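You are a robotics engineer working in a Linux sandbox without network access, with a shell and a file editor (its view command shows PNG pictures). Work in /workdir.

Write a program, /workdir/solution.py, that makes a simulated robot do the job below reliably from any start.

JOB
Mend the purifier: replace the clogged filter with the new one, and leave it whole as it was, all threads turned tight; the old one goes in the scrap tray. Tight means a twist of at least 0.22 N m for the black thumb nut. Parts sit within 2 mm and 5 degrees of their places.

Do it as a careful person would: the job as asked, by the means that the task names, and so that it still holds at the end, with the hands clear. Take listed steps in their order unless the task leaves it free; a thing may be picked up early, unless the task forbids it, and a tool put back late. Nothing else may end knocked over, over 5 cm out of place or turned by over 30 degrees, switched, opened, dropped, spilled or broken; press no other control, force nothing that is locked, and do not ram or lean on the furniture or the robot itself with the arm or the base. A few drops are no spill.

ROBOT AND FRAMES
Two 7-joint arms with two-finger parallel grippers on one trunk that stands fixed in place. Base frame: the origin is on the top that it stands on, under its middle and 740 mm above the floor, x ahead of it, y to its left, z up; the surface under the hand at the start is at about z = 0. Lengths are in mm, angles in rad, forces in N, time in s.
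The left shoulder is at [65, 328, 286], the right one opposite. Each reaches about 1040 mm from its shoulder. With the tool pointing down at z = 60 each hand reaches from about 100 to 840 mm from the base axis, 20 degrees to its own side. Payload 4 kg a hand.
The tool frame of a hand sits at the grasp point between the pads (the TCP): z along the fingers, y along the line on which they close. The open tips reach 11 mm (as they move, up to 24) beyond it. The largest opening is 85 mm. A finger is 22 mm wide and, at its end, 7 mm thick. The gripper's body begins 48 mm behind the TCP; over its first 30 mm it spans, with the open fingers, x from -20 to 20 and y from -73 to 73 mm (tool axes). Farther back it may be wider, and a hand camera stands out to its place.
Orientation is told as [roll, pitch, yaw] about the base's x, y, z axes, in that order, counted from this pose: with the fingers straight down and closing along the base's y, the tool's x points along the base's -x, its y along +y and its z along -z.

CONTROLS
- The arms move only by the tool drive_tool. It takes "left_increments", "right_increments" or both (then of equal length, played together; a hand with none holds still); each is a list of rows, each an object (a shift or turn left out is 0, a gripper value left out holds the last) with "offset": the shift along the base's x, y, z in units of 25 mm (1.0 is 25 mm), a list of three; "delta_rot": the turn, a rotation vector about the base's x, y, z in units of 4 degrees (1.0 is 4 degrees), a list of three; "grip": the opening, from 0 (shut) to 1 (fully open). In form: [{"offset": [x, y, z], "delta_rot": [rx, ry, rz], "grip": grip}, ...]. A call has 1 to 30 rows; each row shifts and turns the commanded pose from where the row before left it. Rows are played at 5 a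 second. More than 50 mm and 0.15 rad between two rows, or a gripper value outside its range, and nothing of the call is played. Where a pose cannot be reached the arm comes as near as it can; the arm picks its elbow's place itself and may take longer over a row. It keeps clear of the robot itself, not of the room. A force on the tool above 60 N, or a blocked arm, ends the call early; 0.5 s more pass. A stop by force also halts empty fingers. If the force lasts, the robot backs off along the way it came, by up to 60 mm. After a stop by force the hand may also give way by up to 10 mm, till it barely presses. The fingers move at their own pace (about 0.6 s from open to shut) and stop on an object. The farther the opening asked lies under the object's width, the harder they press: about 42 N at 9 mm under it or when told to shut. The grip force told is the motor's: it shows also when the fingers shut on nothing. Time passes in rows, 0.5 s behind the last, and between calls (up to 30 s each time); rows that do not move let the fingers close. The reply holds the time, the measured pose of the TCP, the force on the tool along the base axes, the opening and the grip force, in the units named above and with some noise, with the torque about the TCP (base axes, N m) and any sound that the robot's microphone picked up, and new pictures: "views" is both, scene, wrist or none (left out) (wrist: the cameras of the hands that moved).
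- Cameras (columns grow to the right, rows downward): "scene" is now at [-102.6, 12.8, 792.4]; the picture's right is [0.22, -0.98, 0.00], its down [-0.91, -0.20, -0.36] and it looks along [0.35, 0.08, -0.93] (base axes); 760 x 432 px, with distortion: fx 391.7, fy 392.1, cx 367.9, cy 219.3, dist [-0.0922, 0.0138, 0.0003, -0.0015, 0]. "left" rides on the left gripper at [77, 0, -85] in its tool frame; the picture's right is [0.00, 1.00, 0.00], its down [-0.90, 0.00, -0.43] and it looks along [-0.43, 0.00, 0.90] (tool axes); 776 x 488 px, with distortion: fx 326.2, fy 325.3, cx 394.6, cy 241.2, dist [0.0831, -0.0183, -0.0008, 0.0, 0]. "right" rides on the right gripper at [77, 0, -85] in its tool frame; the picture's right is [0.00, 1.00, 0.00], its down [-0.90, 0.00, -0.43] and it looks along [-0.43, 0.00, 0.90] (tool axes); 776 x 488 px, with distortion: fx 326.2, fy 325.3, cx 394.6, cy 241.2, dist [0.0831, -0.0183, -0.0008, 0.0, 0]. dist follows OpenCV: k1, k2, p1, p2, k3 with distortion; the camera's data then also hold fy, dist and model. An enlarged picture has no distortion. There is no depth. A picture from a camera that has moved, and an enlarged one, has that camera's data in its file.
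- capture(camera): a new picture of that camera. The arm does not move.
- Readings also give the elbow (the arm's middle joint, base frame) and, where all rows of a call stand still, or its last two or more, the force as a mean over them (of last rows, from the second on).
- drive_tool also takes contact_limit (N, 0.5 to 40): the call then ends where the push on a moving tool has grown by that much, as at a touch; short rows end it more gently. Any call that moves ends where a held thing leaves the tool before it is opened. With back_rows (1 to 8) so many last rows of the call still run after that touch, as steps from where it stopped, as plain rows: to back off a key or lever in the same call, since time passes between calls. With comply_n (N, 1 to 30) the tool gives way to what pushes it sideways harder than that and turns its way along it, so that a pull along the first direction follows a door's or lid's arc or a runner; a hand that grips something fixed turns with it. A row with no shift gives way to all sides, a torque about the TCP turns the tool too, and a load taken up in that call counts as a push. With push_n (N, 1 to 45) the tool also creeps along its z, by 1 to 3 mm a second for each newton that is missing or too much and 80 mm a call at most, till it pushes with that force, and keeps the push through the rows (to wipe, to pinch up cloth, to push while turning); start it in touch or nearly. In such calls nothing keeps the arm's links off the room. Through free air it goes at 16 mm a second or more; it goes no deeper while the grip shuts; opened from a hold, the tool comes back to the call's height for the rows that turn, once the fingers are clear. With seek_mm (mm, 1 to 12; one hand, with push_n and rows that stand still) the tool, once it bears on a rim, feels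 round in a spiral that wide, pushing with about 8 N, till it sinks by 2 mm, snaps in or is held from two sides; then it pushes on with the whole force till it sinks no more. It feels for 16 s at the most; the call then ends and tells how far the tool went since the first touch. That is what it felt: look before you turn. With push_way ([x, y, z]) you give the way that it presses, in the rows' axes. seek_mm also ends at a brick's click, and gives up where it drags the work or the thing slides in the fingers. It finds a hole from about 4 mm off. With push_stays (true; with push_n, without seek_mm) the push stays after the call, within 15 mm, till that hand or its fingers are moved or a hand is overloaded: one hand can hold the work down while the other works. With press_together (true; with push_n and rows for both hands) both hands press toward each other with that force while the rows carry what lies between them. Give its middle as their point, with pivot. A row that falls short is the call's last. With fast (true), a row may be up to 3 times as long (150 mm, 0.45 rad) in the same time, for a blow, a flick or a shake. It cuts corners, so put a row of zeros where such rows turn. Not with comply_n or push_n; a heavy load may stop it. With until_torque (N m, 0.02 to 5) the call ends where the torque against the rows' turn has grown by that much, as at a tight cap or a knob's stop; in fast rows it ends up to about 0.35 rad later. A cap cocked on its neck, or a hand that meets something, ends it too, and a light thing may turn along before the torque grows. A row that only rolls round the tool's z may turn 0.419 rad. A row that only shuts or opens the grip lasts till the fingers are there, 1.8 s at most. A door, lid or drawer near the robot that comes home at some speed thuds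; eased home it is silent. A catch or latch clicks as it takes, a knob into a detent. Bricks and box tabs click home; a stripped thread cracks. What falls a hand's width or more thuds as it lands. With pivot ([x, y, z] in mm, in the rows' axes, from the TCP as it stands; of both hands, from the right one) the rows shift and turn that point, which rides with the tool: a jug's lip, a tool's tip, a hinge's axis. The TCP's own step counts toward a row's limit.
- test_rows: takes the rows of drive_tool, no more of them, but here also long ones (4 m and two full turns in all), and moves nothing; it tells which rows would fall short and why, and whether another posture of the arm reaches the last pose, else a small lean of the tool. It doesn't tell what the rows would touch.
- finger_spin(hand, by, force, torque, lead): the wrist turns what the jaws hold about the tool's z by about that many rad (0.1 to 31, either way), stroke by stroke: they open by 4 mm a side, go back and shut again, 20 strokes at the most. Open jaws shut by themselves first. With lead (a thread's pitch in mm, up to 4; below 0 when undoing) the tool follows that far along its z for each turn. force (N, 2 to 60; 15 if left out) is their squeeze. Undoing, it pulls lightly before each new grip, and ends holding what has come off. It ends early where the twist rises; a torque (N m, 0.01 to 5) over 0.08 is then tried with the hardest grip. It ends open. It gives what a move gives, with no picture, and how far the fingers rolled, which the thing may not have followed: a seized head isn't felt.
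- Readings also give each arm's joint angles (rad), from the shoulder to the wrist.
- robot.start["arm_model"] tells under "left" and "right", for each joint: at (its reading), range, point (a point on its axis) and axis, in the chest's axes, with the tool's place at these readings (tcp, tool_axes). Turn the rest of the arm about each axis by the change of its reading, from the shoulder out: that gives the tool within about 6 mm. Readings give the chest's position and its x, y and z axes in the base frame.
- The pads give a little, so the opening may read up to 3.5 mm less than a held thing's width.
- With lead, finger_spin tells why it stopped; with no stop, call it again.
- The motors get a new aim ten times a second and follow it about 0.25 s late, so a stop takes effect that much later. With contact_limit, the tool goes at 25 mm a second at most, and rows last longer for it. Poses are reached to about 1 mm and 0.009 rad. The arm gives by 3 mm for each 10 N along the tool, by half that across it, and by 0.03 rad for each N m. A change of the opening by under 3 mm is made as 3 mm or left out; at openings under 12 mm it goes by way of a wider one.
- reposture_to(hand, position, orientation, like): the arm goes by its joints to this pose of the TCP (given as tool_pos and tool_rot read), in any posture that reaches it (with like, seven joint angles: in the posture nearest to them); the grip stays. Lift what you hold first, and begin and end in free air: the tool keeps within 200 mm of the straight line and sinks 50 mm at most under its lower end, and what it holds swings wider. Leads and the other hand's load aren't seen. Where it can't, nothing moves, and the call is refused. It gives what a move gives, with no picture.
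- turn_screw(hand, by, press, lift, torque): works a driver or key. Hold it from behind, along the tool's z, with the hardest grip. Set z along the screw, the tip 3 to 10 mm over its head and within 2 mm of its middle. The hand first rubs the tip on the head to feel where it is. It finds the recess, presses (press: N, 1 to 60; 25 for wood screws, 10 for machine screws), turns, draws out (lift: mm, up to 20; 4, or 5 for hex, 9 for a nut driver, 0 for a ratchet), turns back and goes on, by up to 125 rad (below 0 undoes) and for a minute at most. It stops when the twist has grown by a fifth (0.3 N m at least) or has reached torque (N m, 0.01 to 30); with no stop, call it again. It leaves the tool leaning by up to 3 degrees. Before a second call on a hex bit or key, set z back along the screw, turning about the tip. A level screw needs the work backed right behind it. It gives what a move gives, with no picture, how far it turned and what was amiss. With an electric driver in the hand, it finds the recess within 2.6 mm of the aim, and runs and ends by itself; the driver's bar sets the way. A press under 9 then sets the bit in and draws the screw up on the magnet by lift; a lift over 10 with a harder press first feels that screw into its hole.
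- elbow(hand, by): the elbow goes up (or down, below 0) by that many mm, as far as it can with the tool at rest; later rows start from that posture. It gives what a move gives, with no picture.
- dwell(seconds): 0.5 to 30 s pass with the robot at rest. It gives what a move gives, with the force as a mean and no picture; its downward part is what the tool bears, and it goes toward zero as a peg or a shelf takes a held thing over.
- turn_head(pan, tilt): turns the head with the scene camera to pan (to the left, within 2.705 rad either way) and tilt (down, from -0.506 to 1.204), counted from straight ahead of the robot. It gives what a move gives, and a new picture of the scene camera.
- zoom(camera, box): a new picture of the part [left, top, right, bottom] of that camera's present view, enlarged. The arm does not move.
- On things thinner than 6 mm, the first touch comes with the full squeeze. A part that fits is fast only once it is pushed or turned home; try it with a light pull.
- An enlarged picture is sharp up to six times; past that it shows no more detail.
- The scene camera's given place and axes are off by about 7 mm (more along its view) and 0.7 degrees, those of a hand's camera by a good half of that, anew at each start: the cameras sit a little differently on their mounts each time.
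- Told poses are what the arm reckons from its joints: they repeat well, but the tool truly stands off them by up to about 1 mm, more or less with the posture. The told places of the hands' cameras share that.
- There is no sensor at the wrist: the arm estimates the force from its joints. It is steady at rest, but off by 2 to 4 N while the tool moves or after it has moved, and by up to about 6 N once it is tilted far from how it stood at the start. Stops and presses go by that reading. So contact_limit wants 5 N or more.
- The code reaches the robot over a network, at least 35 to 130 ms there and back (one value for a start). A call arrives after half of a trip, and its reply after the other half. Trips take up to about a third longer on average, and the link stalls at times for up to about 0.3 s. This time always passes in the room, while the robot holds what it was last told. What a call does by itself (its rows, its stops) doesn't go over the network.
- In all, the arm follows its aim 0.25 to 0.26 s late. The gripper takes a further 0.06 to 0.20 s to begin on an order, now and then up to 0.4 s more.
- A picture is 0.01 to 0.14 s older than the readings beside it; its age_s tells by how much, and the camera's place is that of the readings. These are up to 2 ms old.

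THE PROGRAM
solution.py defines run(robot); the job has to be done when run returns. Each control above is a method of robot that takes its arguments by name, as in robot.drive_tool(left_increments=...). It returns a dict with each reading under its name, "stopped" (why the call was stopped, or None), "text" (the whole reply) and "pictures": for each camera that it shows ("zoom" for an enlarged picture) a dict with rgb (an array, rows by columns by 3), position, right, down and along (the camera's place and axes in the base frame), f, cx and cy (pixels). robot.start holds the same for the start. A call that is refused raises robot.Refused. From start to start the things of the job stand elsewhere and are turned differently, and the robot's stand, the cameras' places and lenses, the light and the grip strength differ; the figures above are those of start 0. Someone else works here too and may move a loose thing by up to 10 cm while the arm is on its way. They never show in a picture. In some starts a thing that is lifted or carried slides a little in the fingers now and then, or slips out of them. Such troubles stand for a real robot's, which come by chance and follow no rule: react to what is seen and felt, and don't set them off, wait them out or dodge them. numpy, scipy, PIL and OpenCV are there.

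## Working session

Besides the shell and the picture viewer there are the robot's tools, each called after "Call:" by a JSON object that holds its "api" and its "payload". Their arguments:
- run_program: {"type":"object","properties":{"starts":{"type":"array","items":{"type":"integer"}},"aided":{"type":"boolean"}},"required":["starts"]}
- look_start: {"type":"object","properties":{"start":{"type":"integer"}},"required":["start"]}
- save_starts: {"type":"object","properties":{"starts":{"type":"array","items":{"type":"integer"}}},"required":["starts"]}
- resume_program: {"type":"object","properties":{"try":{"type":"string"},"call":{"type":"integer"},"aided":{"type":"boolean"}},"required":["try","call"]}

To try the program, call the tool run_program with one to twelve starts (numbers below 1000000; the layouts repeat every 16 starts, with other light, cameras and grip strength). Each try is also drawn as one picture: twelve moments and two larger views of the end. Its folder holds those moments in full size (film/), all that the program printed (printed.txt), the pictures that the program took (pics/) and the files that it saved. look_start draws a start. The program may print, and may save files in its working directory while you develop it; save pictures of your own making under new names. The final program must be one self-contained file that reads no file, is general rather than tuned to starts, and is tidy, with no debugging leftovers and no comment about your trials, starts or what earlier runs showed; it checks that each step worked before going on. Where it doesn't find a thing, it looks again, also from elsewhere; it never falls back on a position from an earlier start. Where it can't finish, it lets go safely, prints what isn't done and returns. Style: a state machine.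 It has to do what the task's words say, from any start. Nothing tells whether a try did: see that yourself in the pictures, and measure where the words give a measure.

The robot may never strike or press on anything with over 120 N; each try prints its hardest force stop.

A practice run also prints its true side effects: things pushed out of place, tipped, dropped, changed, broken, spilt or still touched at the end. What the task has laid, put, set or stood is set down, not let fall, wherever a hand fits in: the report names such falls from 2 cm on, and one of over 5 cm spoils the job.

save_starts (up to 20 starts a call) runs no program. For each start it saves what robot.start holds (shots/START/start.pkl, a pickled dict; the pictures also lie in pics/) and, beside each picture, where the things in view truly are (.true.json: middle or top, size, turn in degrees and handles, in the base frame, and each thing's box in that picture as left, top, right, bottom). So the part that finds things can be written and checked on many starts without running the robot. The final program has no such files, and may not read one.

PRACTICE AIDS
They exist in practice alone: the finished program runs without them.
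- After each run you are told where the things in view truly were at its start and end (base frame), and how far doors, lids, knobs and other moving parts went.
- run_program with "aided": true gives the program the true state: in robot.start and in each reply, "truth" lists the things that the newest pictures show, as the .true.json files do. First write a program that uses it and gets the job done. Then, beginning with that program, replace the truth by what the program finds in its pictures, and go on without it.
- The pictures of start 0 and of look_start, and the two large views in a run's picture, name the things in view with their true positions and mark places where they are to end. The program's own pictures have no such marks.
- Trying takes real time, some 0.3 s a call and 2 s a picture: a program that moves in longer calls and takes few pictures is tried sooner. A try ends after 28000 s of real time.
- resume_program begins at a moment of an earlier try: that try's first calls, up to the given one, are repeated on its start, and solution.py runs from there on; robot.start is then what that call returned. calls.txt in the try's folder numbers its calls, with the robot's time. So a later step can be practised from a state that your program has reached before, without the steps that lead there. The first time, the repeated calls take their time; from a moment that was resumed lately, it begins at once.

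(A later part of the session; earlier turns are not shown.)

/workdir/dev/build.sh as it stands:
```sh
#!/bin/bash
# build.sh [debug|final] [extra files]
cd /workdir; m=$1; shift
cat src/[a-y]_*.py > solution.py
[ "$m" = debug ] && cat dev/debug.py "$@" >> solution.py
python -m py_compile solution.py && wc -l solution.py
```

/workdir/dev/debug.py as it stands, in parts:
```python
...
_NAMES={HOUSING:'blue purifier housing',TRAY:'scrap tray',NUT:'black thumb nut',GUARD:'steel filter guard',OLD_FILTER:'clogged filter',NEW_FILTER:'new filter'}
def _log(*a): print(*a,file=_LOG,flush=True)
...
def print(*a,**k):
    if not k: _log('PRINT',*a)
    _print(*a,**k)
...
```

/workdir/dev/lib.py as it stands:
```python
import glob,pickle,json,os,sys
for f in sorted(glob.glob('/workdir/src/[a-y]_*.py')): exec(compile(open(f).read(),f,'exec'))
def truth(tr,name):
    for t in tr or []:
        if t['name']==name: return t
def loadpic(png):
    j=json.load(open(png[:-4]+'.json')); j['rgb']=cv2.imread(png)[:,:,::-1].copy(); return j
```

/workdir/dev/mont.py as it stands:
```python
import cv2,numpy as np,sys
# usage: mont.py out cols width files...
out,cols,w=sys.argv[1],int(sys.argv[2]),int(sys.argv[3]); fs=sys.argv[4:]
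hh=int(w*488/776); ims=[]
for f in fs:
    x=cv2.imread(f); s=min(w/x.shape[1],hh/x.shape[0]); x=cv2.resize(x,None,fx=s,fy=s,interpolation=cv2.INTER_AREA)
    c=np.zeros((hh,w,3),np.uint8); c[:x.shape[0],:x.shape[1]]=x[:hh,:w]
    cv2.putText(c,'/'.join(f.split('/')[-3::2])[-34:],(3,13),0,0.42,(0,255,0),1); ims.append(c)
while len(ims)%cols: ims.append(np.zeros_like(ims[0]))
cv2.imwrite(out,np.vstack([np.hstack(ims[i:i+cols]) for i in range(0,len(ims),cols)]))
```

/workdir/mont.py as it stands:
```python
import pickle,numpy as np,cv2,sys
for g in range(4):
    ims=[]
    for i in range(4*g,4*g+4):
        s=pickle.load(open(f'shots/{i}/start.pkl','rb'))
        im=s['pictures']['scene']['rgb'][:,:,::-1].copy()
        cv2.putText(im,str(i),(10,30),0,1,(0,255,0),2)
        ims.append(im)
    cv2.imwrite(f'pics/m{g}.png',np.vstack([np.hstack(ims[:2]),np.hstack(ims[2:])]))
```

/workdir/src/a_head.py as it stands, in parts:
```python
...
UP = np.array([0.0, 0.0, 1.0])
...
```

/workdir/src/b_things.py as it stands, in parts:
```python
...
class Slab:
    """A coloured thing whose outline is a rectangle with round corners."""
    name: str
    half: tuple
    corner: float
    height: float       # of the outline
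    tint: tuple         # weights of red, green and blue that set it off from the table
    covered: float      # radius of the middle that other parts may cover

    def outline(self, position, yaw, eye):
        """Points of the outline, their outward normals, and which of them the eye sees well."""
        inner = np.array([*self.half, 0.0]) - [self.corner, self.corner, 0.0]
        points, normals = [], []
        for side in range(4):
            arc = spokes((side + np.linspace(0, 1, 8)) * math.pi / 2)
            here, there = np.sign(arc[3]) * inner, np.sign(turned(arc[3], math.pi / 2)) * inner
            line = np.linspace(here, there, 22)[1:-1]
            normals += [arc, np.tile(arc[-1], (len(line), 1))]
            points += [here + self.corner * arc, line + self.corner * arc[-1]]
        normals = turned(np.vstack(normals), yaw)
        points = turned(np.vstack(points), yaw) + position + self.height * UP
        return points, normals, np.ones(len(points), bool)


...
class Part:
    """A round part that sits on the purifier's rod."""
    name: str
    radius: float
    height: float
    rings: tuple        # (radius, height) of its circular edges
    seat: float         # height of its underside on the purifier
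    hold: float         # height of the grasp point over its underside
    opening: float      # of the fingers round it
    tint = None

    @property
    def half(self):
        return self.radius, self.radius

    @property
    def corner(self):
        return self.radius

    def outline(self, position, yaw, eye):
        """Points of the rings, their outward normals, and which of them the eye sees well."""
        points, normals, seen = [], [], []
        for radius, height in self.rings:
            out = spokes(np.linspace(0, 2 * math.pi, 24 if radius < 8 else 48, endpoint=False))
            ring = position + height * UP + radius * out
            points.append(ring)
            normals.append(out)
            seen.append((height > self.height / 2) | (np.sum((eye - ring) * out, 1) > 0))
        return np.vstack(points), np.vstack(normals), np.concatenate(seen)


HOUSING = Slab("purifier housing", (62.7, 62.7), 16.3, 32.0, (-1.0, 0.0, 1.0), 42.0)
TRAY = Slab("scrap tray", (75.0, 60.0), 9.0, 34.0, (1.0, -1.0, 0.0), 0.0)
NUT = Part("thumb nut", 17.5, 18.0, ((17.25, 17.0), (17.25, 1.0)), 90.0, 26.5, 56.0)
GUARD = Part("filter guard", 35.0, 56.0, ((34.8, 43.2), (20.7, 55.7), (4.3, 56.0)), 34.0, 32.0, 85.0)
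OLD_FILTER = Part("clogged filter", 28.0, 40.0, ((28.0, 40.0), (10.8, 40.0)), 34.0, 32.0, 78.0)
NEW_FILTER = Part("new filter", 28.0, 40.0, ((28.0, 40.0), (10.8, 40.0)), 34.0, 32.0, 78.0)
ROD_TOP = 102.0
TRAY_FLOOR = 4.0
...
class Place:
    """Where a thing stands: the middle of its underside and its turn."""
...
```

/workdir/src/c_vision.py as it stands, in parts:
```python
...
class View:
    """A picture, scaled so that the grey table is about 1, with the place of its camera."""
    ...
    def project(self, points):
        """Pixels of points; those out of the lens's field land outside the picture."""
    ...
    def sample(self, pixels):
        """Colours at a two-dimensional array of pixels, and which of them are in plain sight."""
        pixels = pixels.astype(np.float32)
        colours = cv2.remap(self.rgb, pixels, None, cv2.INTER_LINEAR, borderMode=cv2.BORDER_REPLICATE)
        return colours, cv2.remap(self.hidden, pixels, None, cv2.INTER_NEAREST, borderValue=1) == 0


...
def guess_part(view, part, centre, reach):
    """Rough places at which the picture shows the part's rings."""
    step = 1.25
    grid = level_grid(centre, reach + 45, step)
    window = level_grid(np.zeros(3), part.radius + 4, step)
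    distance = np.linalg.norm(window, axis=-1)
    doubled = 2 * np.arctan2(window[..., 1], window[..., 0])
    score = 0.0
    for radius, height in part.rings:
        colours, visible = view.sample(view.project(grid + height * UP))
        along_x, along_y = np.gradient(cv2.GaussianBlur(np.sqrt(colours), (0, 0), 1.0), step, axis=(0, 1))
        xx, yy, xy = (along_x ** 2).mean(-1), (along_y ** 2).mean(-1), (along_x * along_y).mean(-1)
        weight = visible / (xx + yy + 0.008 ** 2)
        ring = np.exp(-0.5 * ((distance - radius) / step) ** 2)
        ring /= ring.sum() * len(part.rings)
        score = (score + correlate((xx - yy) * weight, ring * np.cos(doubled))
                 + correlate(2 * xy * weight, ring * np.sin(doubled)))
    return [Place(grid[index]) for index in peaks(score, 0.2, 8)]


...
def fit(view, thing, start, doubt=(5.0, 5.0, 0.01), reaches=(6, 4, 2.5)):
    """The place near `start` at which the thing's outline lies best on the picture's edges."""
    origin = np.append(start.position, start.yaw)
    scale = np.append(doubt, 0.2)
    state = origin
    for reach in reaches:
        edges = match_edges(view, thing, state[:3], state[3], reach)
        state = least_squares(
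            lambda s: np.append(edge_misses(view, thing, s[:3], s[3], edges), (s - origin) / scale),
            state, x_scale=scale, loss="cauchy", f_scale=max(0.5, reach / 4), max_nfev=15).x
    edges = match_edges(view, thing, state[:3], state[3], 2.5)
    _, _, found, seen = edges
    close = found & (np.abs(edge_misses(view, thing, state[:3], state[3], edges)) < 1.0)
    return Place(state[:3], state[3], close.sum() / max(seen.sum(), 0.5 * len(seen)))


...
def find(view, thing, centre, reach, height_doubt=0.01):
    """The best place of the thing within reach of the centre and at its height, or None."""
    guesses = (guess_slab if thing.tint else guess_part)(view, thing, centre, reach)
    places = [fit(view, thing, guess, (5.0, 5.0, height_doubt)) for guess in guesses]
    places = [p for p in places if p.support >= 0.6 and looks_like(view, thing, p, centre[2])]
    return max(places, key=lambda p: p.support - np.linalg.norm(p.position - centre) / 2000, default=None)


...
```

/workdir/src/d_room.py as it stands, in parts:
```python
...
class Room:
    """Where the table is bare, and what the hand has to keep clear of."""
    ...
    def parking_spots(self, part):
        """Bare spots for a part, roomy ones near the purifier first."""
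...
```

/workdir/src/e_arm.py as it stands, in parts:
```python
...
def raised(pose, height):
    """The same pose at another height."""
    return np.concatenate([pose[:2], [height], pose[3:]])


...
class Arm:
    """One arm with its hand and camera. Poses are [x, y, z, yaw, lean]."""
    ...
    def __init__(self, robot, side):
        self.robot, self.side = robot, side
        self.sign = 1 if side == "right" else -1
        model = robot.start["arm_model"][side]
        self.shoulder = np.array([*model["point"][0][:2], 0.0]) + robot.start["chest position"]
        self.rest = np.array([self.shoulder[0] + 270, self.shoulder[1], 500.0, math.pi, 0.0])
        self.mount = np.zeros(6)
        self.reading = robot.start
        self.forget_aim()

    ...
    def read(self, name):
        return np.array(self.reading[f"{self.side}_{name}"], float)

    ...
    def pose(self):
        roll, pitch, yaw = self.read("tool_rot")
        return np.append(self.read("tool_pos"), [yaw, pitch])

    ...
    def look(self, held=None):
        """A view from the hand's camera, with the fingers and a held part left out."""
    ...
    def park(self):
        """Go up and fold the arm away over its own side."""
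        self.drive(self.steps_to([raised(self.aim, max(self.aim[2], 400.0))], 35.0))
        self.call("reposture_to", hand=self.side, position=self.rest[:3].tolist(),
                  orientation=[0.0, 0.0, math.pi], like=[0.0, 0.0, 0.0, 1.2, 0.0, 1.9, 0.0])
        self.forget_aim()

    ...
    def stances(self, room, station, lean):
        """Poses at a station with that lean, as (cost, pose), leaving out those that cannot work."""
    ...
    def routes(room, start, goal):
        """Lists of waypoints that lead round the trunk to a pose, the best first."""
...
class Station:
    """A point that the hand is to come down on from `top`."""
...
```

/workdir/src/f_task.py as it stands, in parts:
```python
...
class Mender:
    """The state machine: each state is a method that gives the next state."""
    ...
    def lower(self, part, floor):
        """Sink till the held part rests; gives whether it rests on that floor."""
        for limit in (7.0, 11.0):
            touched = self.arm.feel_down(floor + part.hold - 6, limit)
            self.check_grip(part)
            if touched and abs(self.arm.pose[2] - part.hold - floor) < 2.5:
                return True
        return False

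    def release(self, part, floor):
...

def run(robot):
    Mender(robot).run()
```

```bash
cd /workdir; cut -c1-250 runs/019_start0/log.txt | head -80
```

```text
===== survey
1 t1 drive_tool l 4 rows [411.7, 354.3, 400.4] [0.002, 0.0, 0.0] F [-1.2, -0.7, -0.2] Mz -0.16 gap 85.1 0.1 q [2.0, -0.6, 1.3, 1.5, 0.6, 1.8, 2.5]  
2 t9 reposture_to l position=[329.9, 329.9, 500.0] [329.6, 329.8, 499.8] [-0.002, 0.002, 3.14] F [-1.2, 0.5, 0.5] Mz 0.22 gap 85.1 0.0 q [0.1, -0.1, 0.1, 1.3, 0.0, 1.9, -0.0]  
3 t11 drive_tool l 1 rows [329.6, 329.8, 499.8] [-0.002, 0.002, 3.14] F [-1.2, 0.6, 0.4] Mz 0.22 gap 20.1 0.1 q [0.1, -0.1, 0.1, 1.3, 0.0, 1.9, -0.0]  
4 t12 drive_tool r 5 rows [375.3, -31.4, 400.0] [0.0, 0.0, 0.0] F [0.4, -0.2, -0.3] Mz -0.1 gap 85.1 0.0 q [0.7, 0.3, -0.1, 1.2, 0.0, 1.6, 2.4]  
5 t20 reposture_to r position=[329.9, -330.1, 500.0] [329.7, -330.3, 500.3] [-0.004, -0.001, 3.14] F [0.9, -0.9, 0.4] Mz -0.04 gap 85.1 0.0 q [-0.1, -0.1, -0.1, 1.3, -0.0, 1.9, 0.0]  
6 t21 drive_tool r 1 rows [329.8, -330.0, 500.2] [0.005, 0.0, 3.142] F [0.8, -0.2, 0.5] Mz -0.08 gap 19.5 0.1 q [-0.1, -0.1, -0.1, 1.3, 0.0, 1.9, 0.0]  
7 turn_head {'pan': 0.0, 'tilt': 1.204} purhou:[230.0, 61.0]z0y-73 newfil:[209.0, 206.0]z0y58 filgua:[230.0, 61.0]z34y-73 thunut:[230.0, 61.0]z90y-73 clofil:[230.0, 61.0]z34y-73
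   FIND purifier housing [228.8, 66.5, -19.3] yaw 17 sup 1.00 err [-1.2, 5.5, -19.3] 0.3s
   FIND scrap tray [212.7, -149.5, 4.6] yaw 126 sup 0.89 err None 0.2s
   FIND new filter [202.0, 207.9, -7.5] yaw 0 sup 1.00 err [-7.0, 1.9, -7.5] 0.4s
===== measure
8   test every row is in reach
9 t27 drive_tool r 16 rows [221.4, 65.3, 239.4] [0.007, 0.002, 2.69] F [0.7, -1.2, 1.1] Mz -0.12 gap 85.1 0.1 q [0.8, 0.4, -0.5, 1.6, 0.2, 1.2, -1.8]  
10 capture {'camera': 'right'} purhou:[230.0, 61.0]z0y-73 newfil:[209.0, 206.0]z0y58 filgua:[230.0, 61.0]z34y-73 thunut:[230.0, 61.0]z90y-73 clofil:[230.0, 61.0]z34y-73 scrtra:[226.0, -160.0]z0y-54
   FIND purifier housing [238.8, 56.4, 10.1] yaw 17 sup 1.00 err [8.8, -4.6, 10.1] 0.1s
11   test every row is in reach
12 t29 drive_tool r 4 rows [239.1, 56.5, 159.4] [0.009, -0.002, 2.751] F [-0.4, -1.0, 0.6] Mz 0.0 gap 85.1 0.0 q [0.8, 0.5, -0.4, 1.8, 0.2, 0.9, -1.8]  
13 capture {'camera': 'right'} purhou:[230.0, 61.0]z0y-73 newfil:[209.0, 206.0]z0y58 filgua:[230.0, 61.0]z34y-73 thunut:[230.0, 61.0]z90y-73 clofil:[230.0, 61.0]z34y-73 scrtra:[226.0, -160.0]z0y-54
   FIND purifier housing [238.6, 56.8, 9.7] yaw 17 sup 0.93 err [8.6, -4.2, 9.7] 0.1s
14   test every row is in reach
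15 t32 drive_tool r 14 rows [239.5, 56.3, 199.8] [0.0, -0.002, -1.885] F [0.2, -1.1, 0.2] Mz 0.08 gap 85.1 0.0 q [0.5, 0.6, -0.9, 1.7, 0.5, 1.1, -0.3]  
16 capture {'camera': 'right'} purhou:[230.0, 61.0]z0y-73 newfil:[209.0, 206.0]z0y58 filgua:[230.0, 61.0]z34y-73 thunut:[230.0, 61.0]z90y-73 clofil:[230.0, 61.0]z34y-73 scrtra:[226.0, -160.0]z0y-54
   FIND purifier housing [234.4, 69.6, 9.9] yaw 17 sup 1.00 err [4.4, 8.6, 9.9] 0.1s
17   test every row is in reach
18 t37 drive_tool r 18 rows [235.0, 69.6, 159.9] [0.007, 0.003, 0.278] F [-0.8, -1.5, 0.3] Mz 0.07 gap 85.1 0.0 q [0.4, 0.9, -1.4, 1.7, 0.9, 1.3, 1.4]  
19 capture {'camera': 'right'} purhou:[230.0, 61.0]z0y-73 newfil:[209.0, 206.0]z0y58 filgua:[230.0, 61.0]z34y-73 thunut:[230.0, 61.0]z90y-73 clofil:[230.0, 61.0]z34y-73 scrtra:[226.0, -160.0]z0y-54
   FIND purifier housing [222.0, 60.0, 10.1] yaw 17 sup 0.95 err [-8.0, -1.0, 10.1] 0.1s
20   test every row is in reach
21 t38 drive_tool r 4 rows [223.0, 60.5, 239.9] [0.003, 0.004, 0.606] F [1.0, -0.6, -1.7] Mz 0.0 gap 85.1 0.1 q [0.4, 0.9, -1.6, 1.6, 0.9, 1.5, 1.8]  
22 capture {'camera': 'right'} purhou:[230.0, 61.0]z0y-73 newfil:[209.0, 206.0]z0y58 filgua:[230.0, 61.0]z34y-73 thunut:[230.0, 61.0]z90y-73 clofil:[230.0, 61.0]z34y-73 scrtra:[226.0, -160.0]z0y-54
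   FIND purifier housing [222.4, 56.8, 9.4] yaw 17 sup 1.00 err [-7.6, -4.2, 9.4] 0.1s
   CAL [-1.1  2.2 12.7] [-0.4  -0.08  0.5 ] [230.8  61.3   0. ] 0.25
===== undo_nut
23   test every row is in reach
24 t40 drive_tool r 4 rows [231.4, 61.3, 164.4] [0.005, 0.002, 0.669] F [1.1, -1.6, 1.4] Mz 0.09 gap 56.4 0.1 q [0.4, 1.0, -1.5, 1.8, 1.0, 1.4, 1.7]  
25 capture {'camera': 'right'} purhou:[230.0, 61.0]z0y-73 newfil:[209.0, 206.0]z0y58 filgua:[230.0, 61.0]z34y-73 thunut:[230.0, 61.0]z90y-73 clofil:[230.0, 61.0]z34y-73 scrtra:[226.0, -160.0]z0y-54
   FIND purifier housing [230.8, 61.3, 0.0] yaw 17 sup 0.94 err [0.8, 0.3, 0.0] 0.1s
26 t42 drive_tool r 3 rows [231.7, 61.4, 141.6] [0.005, 0.002, 0.677] F [-0.1, -0.8, 1.9] Mz 0.07 gap 56.4 0.0 q [0.4, 1.0, -1.4, 1.8, 1.0, 1.3, 1.7]  
27 t42 drive_tool r 1 rows [230.4, 61.3, 141.5] [0.005, 0.0, 0.677] F [0.3, -0.7, 1.0] Mz 0.06 gap 56.4 0.0 q [0.4, 1.0, -1.4, 1.8, 1.0, 1.3, 1.7]  
28 t45 drive_tool r 9 rows contact_limit=10.0 [230.6, 61.0, 116.2] [0.005, 0.002, 0.677] F [1.1, -1.1, 0.4] Mz 0.13 gap 56.4 0.1 q [0.4, 1.0, -1.4, 1.8, 1.1, 1.3, 1.7]  
29 t46 drive_tool r 1 rows [230.3, 61.4, 116.4] [0.007, 0.002, 0.677] F [-1.6, -1.9, 0.2] Mz 0.05 gap 35.6 41.9 q [0.4, 1.0, -1.4, 1.8, 1.1, 1.3, 1.7]  
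30 t109 finger_spin r by=-25.0 force=25.0 lead=-1.25 [230.4, 61.5, 119.2] [0.011, 0.008, 1.899] F [0.4, -1.9, -0.6] Mz -0.12 gap 52.8 0.0 q [0.4, 1.0, -1.4, 1.8, 1.0, 1.3, 3.0] -10.664 
31 t180 finger_spin r by=-25.0 force=25.0 lead=-1.25 [230.5, 61.3, 121.9] [-0.014, 0.01, 1.728] F [0.5, -1.6, -0.1] Mz -0.05 gap 52.1 0.0 q [0.5, 0.9, -1.2, 1.8, 1.0, 1.2, 2.8] -12.392 
32 t250 finger_spin r by=-25.0 force=25.0 lead=-1.25 [230.4, 61.8, 125.7] [0.0, -0.003, 1.73] F [0.3, -1.7, 0.9] Mz -0.05 gap 52.1 0.1 q [0.4, 0.9, -1.2, 1.8, 0.9, 1.2, 2.9] -12.566 
33 t269 finger_spin r by=-25.0 force=25.0 lead=-1.25 [230.9, 60.8, 131.4] [0.003, -0.003, 1.726] F [1.6, -1.5, -0.8] Mz -0.08 gap 34.6 41.7 q [0.4, 0.9, -1.2, 1.8, 0.9, 1.2, 2.9] -3.142 STOP it has come off its thread and is still held
34 t270 drive_tool r 1 rows [230.8, 60.8, 131.2] [0.003, -0.003, 1.726] F [1.5, -1.4, -0.8] Mz -0.08 gap 34.6 41.5 q [0.4, 0.9, -1.2, 1.8, 0.9, 1.2, 2.9]  
35 t271 drive_tool r 3 rows [231.6, 60.7, 165.4] [0.003, -0.003, 1.726] F [0.4, -1.3, -1.3] Mz 0.0 gap 34.6 41.8 q [0.4, 0.8, -1.3, 1.8, 0.8, 1.2, 2.9]  
36   test every row is in reach
37 t275 drive_tool r 15 rows [102.2, 156.2, 165.7] [0.0, 0.0, -0.037] F [1.2, -2.5, -0.4] Mz 0.04 gap 34.6 41.3 q [1.0, 0.7, -0.8, 1.6, 0.5, 1.1, 1.2]  
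38 t276 drive_tool r 4 rows [101.9, 156.5, 71.8] [0.0, 0.0, -0.035] F [0.8, -0.9, 1.8] Mz 0.17 gap 34.6 41.6 q [1.1, 0.8, -0.7, 1.7, 0.6, 0.9, 1.1]  
39 t280 drive_tool r 14 rows contact_limit=7.0 [101.9, 155.9, 28.7] [0.0, 0.0, -0.035] F [0.8, -1.5, 1.2] Mz 0.09 gap 34.6 41.9 q [1.1, 0.9, -0.6, 1.7, 0.7, 0.8, 1.1]  STOP stopped in row 14 (right hand): the force on the tool changed by as much as w
40 t281 drive_tool r 1 rows [102.0, 156.0, 28.6] [0.0, 0.0, -0.035] F [1.0, -1.6, 0.7] Mz 0.08 gap 50.8 0.0 q [1.1, 0.9, -0.6, 1.7, 0.7, 0.8, 1.1]  
41 t283 drive_tool r 7 rows [102.4, 155.8, 164.8] [0.0, 0.0, -0.035] F [0.5, -1.0, -0.2] Mz 0.06 gap 50.8 0.1 q [1.0, 0.7, -0.8, 1.6, 0.5, 1.1, 1.2]  
42 capture {'camera': 'right'} purhou:[231.0, 62.0]z0y-72 newfil:[209.0, 206.0]z0y58 filgua:[231.0, 62.0]z34y-72 thunut:[103.0, 156.0]z0y-107 clofil:[231.0, 61.0]z34y-72 scrtra:[226.0, -160.0]z0y-54
   FIND thumb nut [103.4, 156.0, -0.0] yaw 0 sup 0.74 err [0.4, 0.0, -0.0] 0.2s
===== lift_guard
43   test every row is in reach
44 t285 drive_tool r 6 rows [231.3, 61.5, 165.2] [0.005, -0.002, 0.037] F [-0.1, 0.0, -0.6] Mz 0.15 gap 85.1 0.1 q [0.6, 0.6, -0.9, 1.8, 0.5, 1.0, 1.5]  
45 capture {'camera': 'right'} purhou:[231.0, 62.0]z0y-72 newfil:[209.0, 206.0]z0y58 filgua:[231.0, 62.0]z34y-72 thunut:[103.0, 156.0]z0y-107 clofil:[231.0, 61.0]z34y-72 scrtra:[226.0, -160.0]z0y-54
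   FIND purifier housing [231.0, 61.7, 0.0] yaw 17 sup 0.91 err [0.0, -0.3, 0.0] 0.1s
46 t286 drive_tool r 4 rows [231.2, 61.6, 121.9] [0.003, 0.0, 0.035] F [1.7, -1.5, 1.3] Mz 0.02 gap 85.1 0.0 q [0.6, 0.7, -0.8, 1.8, 0.6, 0.9, 1.5]  
47 capture {'camera': 'right'} purhou:[231.0, 62.0]z0y-72 newfil:[209.0, 206.0]z0y58 filgua:[231.0, 62.0]z34y-72 thunut:[103.0, 156.0]z0y-107 clofil:[231.0, 61.0]z34y-72 scrtra:[226.0, -160.0]z0y-54
   FIND purifier housing [231.0, 61.4, 0.0] yaw 17 sup 0.86 err [0.0, -0.6, 0.0] 0.1s
48 t287 drive_tool r 1 rows [231.3, 61.6, 122.4] [0.003, -0.002, 0.035] F [1.8, -1.5, 1.2] Mz 0.02 gap 85.1 0.1 q [0.6, 0.7, -0.8, 1.8, 0.6, 0.9, 1.5]  
49 t291 drive_tool r 15 rows contact_limit=10.0 [231.2, 61.3, 65.5] [0.003, -0.002, 0.035] F [0.8, -1.2, 1.3] Mz 0.11 gap 85.1 0.0 q [0.7, 0.7, -0.7, 1.9, 0.7, 0.8, 1.4]  
50 t292 drive_tool r 1 rows [231.1, 61.3, 65.4] [0.002, 0.0, 0.037] F [1.9, -0.5, 0.9] Mz 0.07 gap 69.6 41.4 q [0.7, 0.7, -0.7, 1.9, 0.7, 0.8, 1.4]  
51 t294 drive_tool r 5 rows [231.4, 61.4, 165.1] [0.002, 0.0, 0.035] F [0.2, -0.9, -2.0] Mz -0.11 gap 69.6 41.9 q [0.6, 0.6, -0.9, 1.8, 0.5, 1.0, 1.5]  
PRINT lift_guard: no room for the filter guard
===== lift_guard
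PRINT lift_guard: no room for the filter guard
===== lift_guard
PRINT lift_guard: no room for the filter guard
===== lift_guard
PRINT lift_guard: no room for the filter guard
===== lift_guard
PRINT lift_guard: no room for the filter guard
===== lift_guard
PRINT lift_guard: no room for the filter guard
PRINT Not done: take the guard off; put the clogged filter in the scrap tray; put the new filter on; put the guard back; put the thumb nut back; turn the thumb nut tight; take the hand clear
```

```bash
cd /workdir && cat > dev/roomview.py <<'EOF'
exec(open('/workdir/dev/lib.py').read())
ims=[]
for d in sys.argv[1:]:
    f=[x for x in sorted(glob.glob(d+'/pics/*_scene.png')) if '000_' not in x][0]
    v=View(loadpic(f)); pl={t:find(v,t,Room.CENTRE,380,8) for t in (HOUSING,TRAY,NEW_FILTER)}
    for q in pl.values(): q.position=v.origin+(q.position-v.origin)*v.origin[2]/(v.origin[2]-q.position[2])
    s=1 if pl[HOUSING].position[1]>0 else -1
    posts=[(np.zeros(3),46.,230.),(np.array([60,-330*s,0.]),48,330),(np.array([60,330*s,0.]),48,680)]
    r=Room(v,pl,posts); im=np.clip(v.sample(v.project(r.grid))[0][:,:,::-1]*130,0,255).astype(np.uint8).copy()
    im[r.bare_depth>0,1]=np.minimum(im[r.bare_depth>0,1]+40.,255); im[r.clutter_distance<0,2]=np.minimum(im[r.clutter_distance<0,2]+70.,255)
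    for k,s in enumerate(itertools.islice(r.parking_spots(GUARD),3)):
        c=((s-r.grid[0,0])/4)[[1,0]].astype(int); cv2.circle(im,tuple(map(int,c)),9-3*k,(255,255,0),1)
    ims.append(cv2.resize(im[::-1,::-1][20:200],None,fx=2,fy=2))
n=min(4,len(ims))
while len(ims)%n: ims.append(ims[0]*0)
cv2.imwrite('/tmp/m.png',np.vstack([np.hstack(ims[i:i+n]) for i in range(0,len(ims),n)]))
EOF
python dev/roomview.py runs/019_start0
```

```text
(no output)
```

View /tmp/m.png

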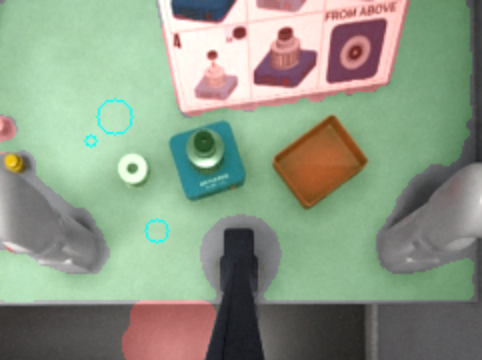

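```bash
cd /workdir && cat > /tmp/t7.py <<'EOF'
exec(open('/workdir/dev/lib.py').read())
st=pickle.load(open('shots/0/start.pkl','rb'))
class R:
    start=st
    def test_rows(s,**k): print('test'); return {'text':'ok'}
f=[x for x in sorted(glob.glob('runs/019_start0/pics/*_scene.png')) if '000_' not in x][0]
v=View(loadpic(f)); pl={HOUSING:Place(np.array([231,61,0.]),0.3),TRAY:Place(np.array([213,-150,0.]),2.2),NEW_FILTER:Place(np.array([202,207,0.]))}
a=Arm(R(),'right'); idle=Arm(R(),'left')
posts = [(np.zeros(3), 46.0, 230.0), (230 * UP, 40.0, 900.0),(a.shoulder * [1, 1, 0], 48.0, 330.0), (idle.shoulder * [1, 1, 0], 48.0, 680.0),(idle.rest[:3] - 25 * UP, 45.0, 900.0)]
room=Room(v,pl,posts); pl[NUT]=Place(np.array([103,156,0.]))
a.aim=np.array([231,61,165,0.035,0]); a.reading=dict(st); a.reading['right_joint angles']=[0.6, 0.6, -0.9, 1.8, 0.5, 1.0, 1.5]
for s in itertools.islice(room.parking_spots(GUARD),8):
    S=a.stances(room,Station(s+32*UP,165.),0.0); print(s,len(S),[len(a.routes(room,a.aim,raised(p,165))) for c,p in S])
EOF
python /tmp/t7.py
```

```text
[318. 252.   0.] 0 []
[366. 264.   0.] 0 []
[282. 300.   0.] 0 []
[330. 300.   0.] 0 []
[414. 276.   0.] 0 []
[378. 312.   0.] 0 []
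[462. 288.   0.] 0 []
[426. 324.   0.] 0 []
```

```bash
cd /workdir && python - <<'EOF'
p='src/e_arm.py'; s=open(p).read()
s=s.replace("self.rest = np.array([self.shoulder[0] + 270, self.shoulder[1], 500.0, math.pi, 0.0])\n        ","")
s=s.replace('''position=self.rest[:3].tolist(),
                  orientation=[0.0, 0.0, math.pi], like=[0.0, 0.0, 0.0, 1.2, 0.0, 1.9, 0.0])''','''position=(self.shoulder + [340, 0, 330]).tolist(),
                  orientation=[0.0, 0.5, math.pi], like=[0.0, -0.15, 0.0, 1.1, 0.0, 1.7, 0.0])''')
open(p,'w').write(s)
p='src/f_task.py'; s=open(p).read()
s=s.replace('''(idle.shoulder * [1, 1, 0], 48.0, 680.0),
                      (idle.rest[:3] - 25 * UP, 45.0, 900.0)]''','''(idle.shoulder * [1, 1, 0], 48.0, 680.0)]''')
s=s.replace('''            if touched and abs(self.arm.pose[2] - part.hold - floor) < 2.5:
                return True
        return False
''','''            if touched and abs(self.held_height(part, floor) - floor) < 2.5:
                return True
        return False

    def held_height(self, part, floor):
        """The height of the held part's underside; if not on the floor, it may have slid in the fingers."""
        felt = self.arm.pose[:3] - part.hold * UP
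        if abs(felt[2] - floor) < 1.5:
            return felt[2]
        view = self.arm.look()
        places = [fit(view, part, Place(felt - slide * UP), (0.3, 0.3, 4.0)) for slide in range(-3, 25, 3)]
        best = max(places, key=lambda place: place.support)
        return best.position[2] if best.support > 0.5 else felt[2]
''')
open(p,'w').write(s)
p='dev/debug.py'; s=open(p).read()
s=s.replace("def run(robot):",'''_hh=Mender.held_height
def _held_height(self,part,floor):
    z=_hh(self,part,floor); view=self.arm.look(); felt=self.arm.pose[:3]-part.hold*UP
    P=[fit(view, part, Place(felt - slide * UP), (0.3, 0.3, 4.0)) for slide in range(-3, 25, 3)]
    t=self.robot.truth.get(_NAMES[part])
    _log('   HELD',part.name,'floor',floor,'got',round(z,1),'felt',round(felt[2],1),'true',t and t['foot_top_z'][0],sorted({(round(float(p.support),2),round(float(p.position[2]))) for p in P})[::-1][:4]); return z
Mender.held_height=_held_height
def run(robot):''')
open(p,'w').write(s)
EOF
dev/build.sh debug
cat > dev/show.sh <<'EOF'
#!/bin/bash
# short digest of logs
for d in "$@"; do echo "## $d"; grep -E "PRINT|REFUSED|HELD|CAL|Traceback|Error|FIND.*none|TILT" $d/log.txt | cut -c1-200 | uniq | head -${N:-25}; done
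EOF
chmod +x dev/show.sh
```

```text
1022 solution.py
```

Call:
{"api": "run_program", "payload": {"starts": [0], "aided": true}}

```text
start 0: the program ran to its end; ended at 414 s after 177 calls; force stops 0; side effects: none; picture: runs/020_start0/film.png
truly, at the start (base frame, mm): blue purifier housing middle [230.0, 61.0, 51.0], turned -73.0 degrees; new filter middle [209.0, 206.0, 20.0], turned 58.0 degrees; steel filter guard middle [230.0, 61.0, 62.0], turned -73.0 degrees; black thumb nut middle [230.0, 61.0, 99.0], turned -73.0 degrees; clogged filter middle [230.0, 61.0, 54.0], turned -73.0 degrees; scrap top [226.0, -160.0, 4.0], turned -54.0 degrees; leaflet middle [462.0, -80.0, 133.0], turned -82.0 degrees; small white push button middle [303.0, 480.0, 18.0], turned -90.0 degrees; scrap tray middle [226.0, -160.0, 18.0], turned -54.0 degrees; yellow push button middle [228.0, 445.0, 18.0], turned -90.0 degrees; leaflet middle [466.0, 720.0, 133.0], turned -90.0 degrees
truly, at the end (base frame, mm): blue purifier housing middle [231.0, 61.0, 51.0], turned -72.0 degrees; new filter middle [231.0, 62.0, 54.0], turned 62.0 degrees; steel filter guard middle [231.0, 62.0, 62.0], turned -64.0 degrees; black thumb nut middle [101.0, 156.0, 9.0], turned -109.0 degrees; clogged filter middle [226.0, -160.0, 24.0], turned -64.0 degrees; scrap top [226.0, -160.0, 4.0], turned -54.0 degrees; yellow push button middle [228.0, 445.0, 18.0], turned -90.0 degrees; scrap tray middle [226.0, -160.0, 18.0], turned -54.0 degrees; yellow push button middle [68.0, 515.0, 18.0], turned -90.0 degrees; blue push button middle [228.0, 515.0, 18.0], turned -90.0 degrees; small white push button middle [303.0, 480.0, 18.0], turned -90.0 degrees;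 leaflet middle [462.0, -80.0, 133.0], turned -82.0 degrees
fit_nut: the thumb nut is not in sight
fit_nut: the thumb nut is not in sight
fit_nut: the thumb nut is not in sight
fit_nut: the thumb nut is not in sight
fit_nut: the thumb nut is not in sight
fit_nut: the thumb nut is not in sight
Not done: put the thumb nut back; turn the thumb nut tight; take the hand clear
```

```bash
cd /workdir; grep -E "FIND|HELD|=====" runs/020_start0/log.txt | cut -c1-170 | sed -n 10,52p; ls runs/020_start0/pics | grep png | tail -3;  python dev/mont.py /tmp/m.png 2 776 $(ls runs/020_start0/pics/*right.png | tail -2)
```

```text
   FIND purifier housing [222.6, 56.9, 9.6] yaw 17 sup 1.00 err [-7.4, -4.1, 9.6] 0.1s
===== undo_nut
   FIND purifier housing [230.6, 61.2, 0.0] yaw 17 sup 0.94 err [0.6, 0.2, 0.0] 0.1s
   HELD thumb nut floor 0.0 got -0.1 felt -0.1 true 0.0 [(0.52, -6), (0.48, -4), (0.43, -14), (0.41, -15)]
   FIND thumb nut [102.0, 155.9, -0.0] yaw 0 sup 0.74 err [1.0, -0.1, -0.0] 0.2s
===== lift_guard
   FIND purifier housing [231.3, 61.3, 0.0] yaw 18 sup 0.94 err [0.3, 0.3, 0.0] 0.1s
   FIND purifier housing [231.2, 61.3, 0.0] yaw 18 sup 0.86 err [0.2, 0.3, 0.0] 0.1s
   HELD filter guard floor 0.0 got -0.2 felt -0.2 true 0.0 [(0.54, 0), (0.36, -1), (0.32, -10), (0.3, -10)]
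   FIND filter guard [318.3, 252.4, -0.0] yaw 0 sup 0.82 err [0.3, -0.6, -0.0] 0.3s
===== scrap_old_filter
   FIND purifier housing [231.2, 61.1, 0.0] yaw 18 sup 0.98 err [0.2, 0.1, 0.0] 0.1s
   FIND purifier housing [231.1, 61.0, 0.0] yaw 18 sup 0.84 err [0.1, 0.0, 0.0] 0.1s
   FIND scrap tray [225.7, -160.4, 0.0] yaw 126 sup 0.95 err [-0.3, -0.4, 0.0] 0.1s
   FIND scrap tray [226.0, -160.7, -0.0] yaw 126 sup 0.97 err [-0.0, -0.7, -0.0] 0.1s
   HELD clogged filter floor 4.0 got 4.3 felt 4.3 true 4.0 [(1.0, 4), (0.51, 1), (0.49, -2), (0.4, -8)]
===== fit_new_filter
   FIND new filter [208.8, 205.4, 0.0] yaw 0 sup 0.92 err [-0.2, -0.6, 0.0] 0.2s
   FIND new filter [208.7, 205.4, -0.0] yaw 0 sup 0.95 err [-0.3, -0.6, -0.0] 0.2s
   FIND purifier housing [231.3, 61.2, 0.0] yaw 18 sup 1.00 err [0.3, 0.2, 0.0] 0.1s
   HELD new filter floor 34.0 got 34.3 felt 34.3 true 34.0 [(0.92, 34), (0.45, 29), (0.43, 30), (0.37, 23)]
===== fit_guard
   FIND filter guard [318.2, 252.7, -0.0] yaw 0 sup 0.78 err [0.2, -0.3, -0.0] 0.2s
   FIND filter guard [318.0, 252.5, 0.0] yaw 0 sup 0.83 err [0.0, -0.5, 0.0] 0.2s
   FIND purifier housing [231.3, 61.3, 0.0] yaw 18 sup 1.00 err [0.3, 0.3, 0.0] 0.1s
   HELD filter guard floor 34.0 got 34.2 felt 34.2 true 34.0 [(0.53, 34), (0.41, 22), (0.38, 15), (0.35, 19)]
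===== fit_nut
   FIND thumb nut [102.2, 156.0, -0.0] yaw 0 sup 0.81 err [1.2, -0.0, -0.0] 0.2s
   FIND thumb nut none err None 0.2s
===== fit_nut
   FIND thumb nut [102.2, 155.8, -0.0] yaw 0 sup 0.79 err [1.2, -0.2, -0.0] 0.2s
   FIND thumb nut none err None 0.1s
===== fit_nut
   FIND thumb nut [102.2, 155.9, -0.0] yaw 0 sup 0.74 err [1.2, -0.1, -0.0] 0.2s
   FIND thumb nut none err None 0.1s
===== fit_nut
   FIND thumb nut [102.3, 156.1, -0.0] yaw 0 sup 0.76 err [1.3, 0.1, -0.0] 0.2s
   FIND thumb nut none err None 0.1s
===== fit_nut
   FIND thumb nut [102.2, 155.8, -0.0] yaw 0 sup 0.74 err [1.2, -0.2, -0.0] 0.2s
   FIND thumb nut none err None 0.1s
===== fit_nut
   FIND thumb nut [102.0, 156.0, -0.0] yaw 0 sup 0.78 err [1.0, -0.0, -0.0] 0.2s
184_right.png
189_right.png
194_right.png
```

View /tmp/m.png

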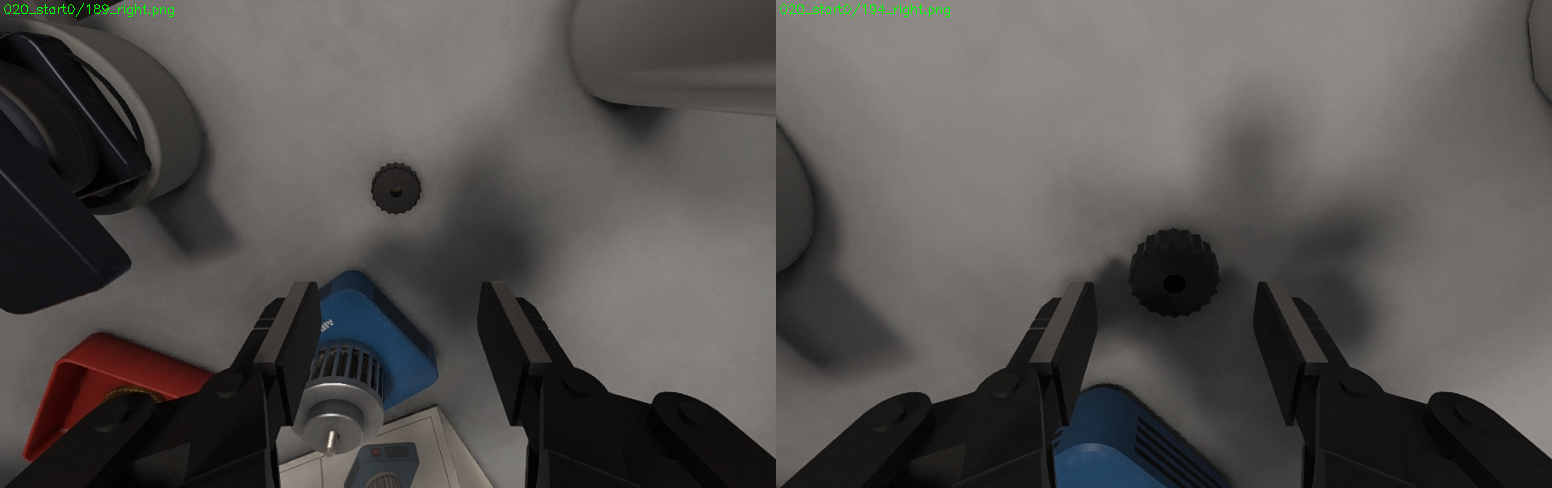

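```bash
cd /workdir && python - <<'EOF'
p='src/b_things.py'; s=open(p).read()
s=s.replace('''    rings: tuple        # (radius, height) of its circular edges
''','''    rings: tuple        # circular edges: radius, height, and the side that shows (1 near, -1 far, 0 all)
''')
s=s.replace('''    opening: float      # of the fingers round it
    tint = None
''','''    opening: float      # of the fingers round it
    roughness: float = 0.4
    tint = None
''')
s=s.replace('''    covered: float      # radius of the middle that other parts may cover
''','''    covered: float      # radius of the middle that other parts may cover
    roughness = 0.5     # how far the real outline strays from this shape
''')
s=s.replace("for radius, height in self.rings:","for radius, height, side in self.rings:")
s=s.replace("seen.append((height > self.height / 2) | (np.sum((eye - ring) * out, 1) > 0))","seen.append(side * np.sum((eye - ring) * out, 1) >= 0)")
s=s.replace('''NUT = Part("thumb nut", 17.5, 18.0, ((17.25, 17.0), (17.25, 1.0)), 90.0, 26.5, 56.0)
GUARD = Part("filter guard", 35.0, 56.0, ((34.8, 43.2), (20.7, 55.7), (4.3, 56.0)), 34.0, 32.0, 85.0)
OLD_FILTER = Part("clogged filter", 28.0, 40.0, ((28.0, 40.0), (10.8, 40.0)), 34.0, 32.0, 78.0)
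NEW_FILTER = Part("new filter", 28.0, 40.0, ((28.0, 40.0), (10.8, 40.0)), 34.0, 32.0, 78.0)
''','''NUT = Part("thumb nut", 17.5, 18.0, ((17.25, 17.0, -1), (17.25, 1.0, 1)), 90.0, 26.5, 56.0, 0.9)
GUARD = Part("filter guard", 35.0, 56.0, ((34.8, 43.2, 0), (20.7, 55.7, 0), (4.3, 56.0, 0)), 34.0, 32.0, 85.0)
OLD_FILTER = Part("clogged filter", 28.0, 40.0, ((28.0, 40.0, 0), (10.8, 40.0, 0)), 34.0, 32.0, 78.0)
NEW_FILTER = Part("new filter", 28.0, 40.0, ((28.0, 40.0, 0), (10.8, 40.0, 0)), 34.0, 32.0, 78.0)
''')
open(p,'w').write(s)
p='src/c_vision.py'; s=open(p).read()
s=s.replace("for radius, height in part.rings:","for radius, height, _ in part.rings:")
s=s.replace('''    state = origin
    for reach in reaches:
''','''    state = origin
    slack = max(1.0, thing.roughness * view.focal[0] / np.linalg.norm(start.position + thing.height * UP - view.origin))
    for reach in np.array(reaches) + 2 * (slack - 1):
''')
s=s.replace('''state[3], 2.5)
    _, _, found, seen = edges''','''state[3], reach)
    _, _, found, seen = edges''')
s=s.replace("edges)) < 1.0)","edges)) < slack)")
s=s.replace("max(seen.sum(), 0.5 * len(seen))","max(seen.sum(), 0.3 * len(seen))")
open(p,'w').write(s)
p='dev/debug.py'; s=open(p).read()
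s=s.replace("    _log('   HELD'","    _DATA.append(dict(n=self.robot.n,thing=part.name,held=True,centre=felt,floor=floor,truth=t,mount=self.arm.mount.copy(),hidden=np.packbits(view.hidden),cam=view.told_origin))\n    _log('   HELD'")
open(p,'w').write(s)
EOF
dev/build.sh debug
```

```text
1026 solution.py
```

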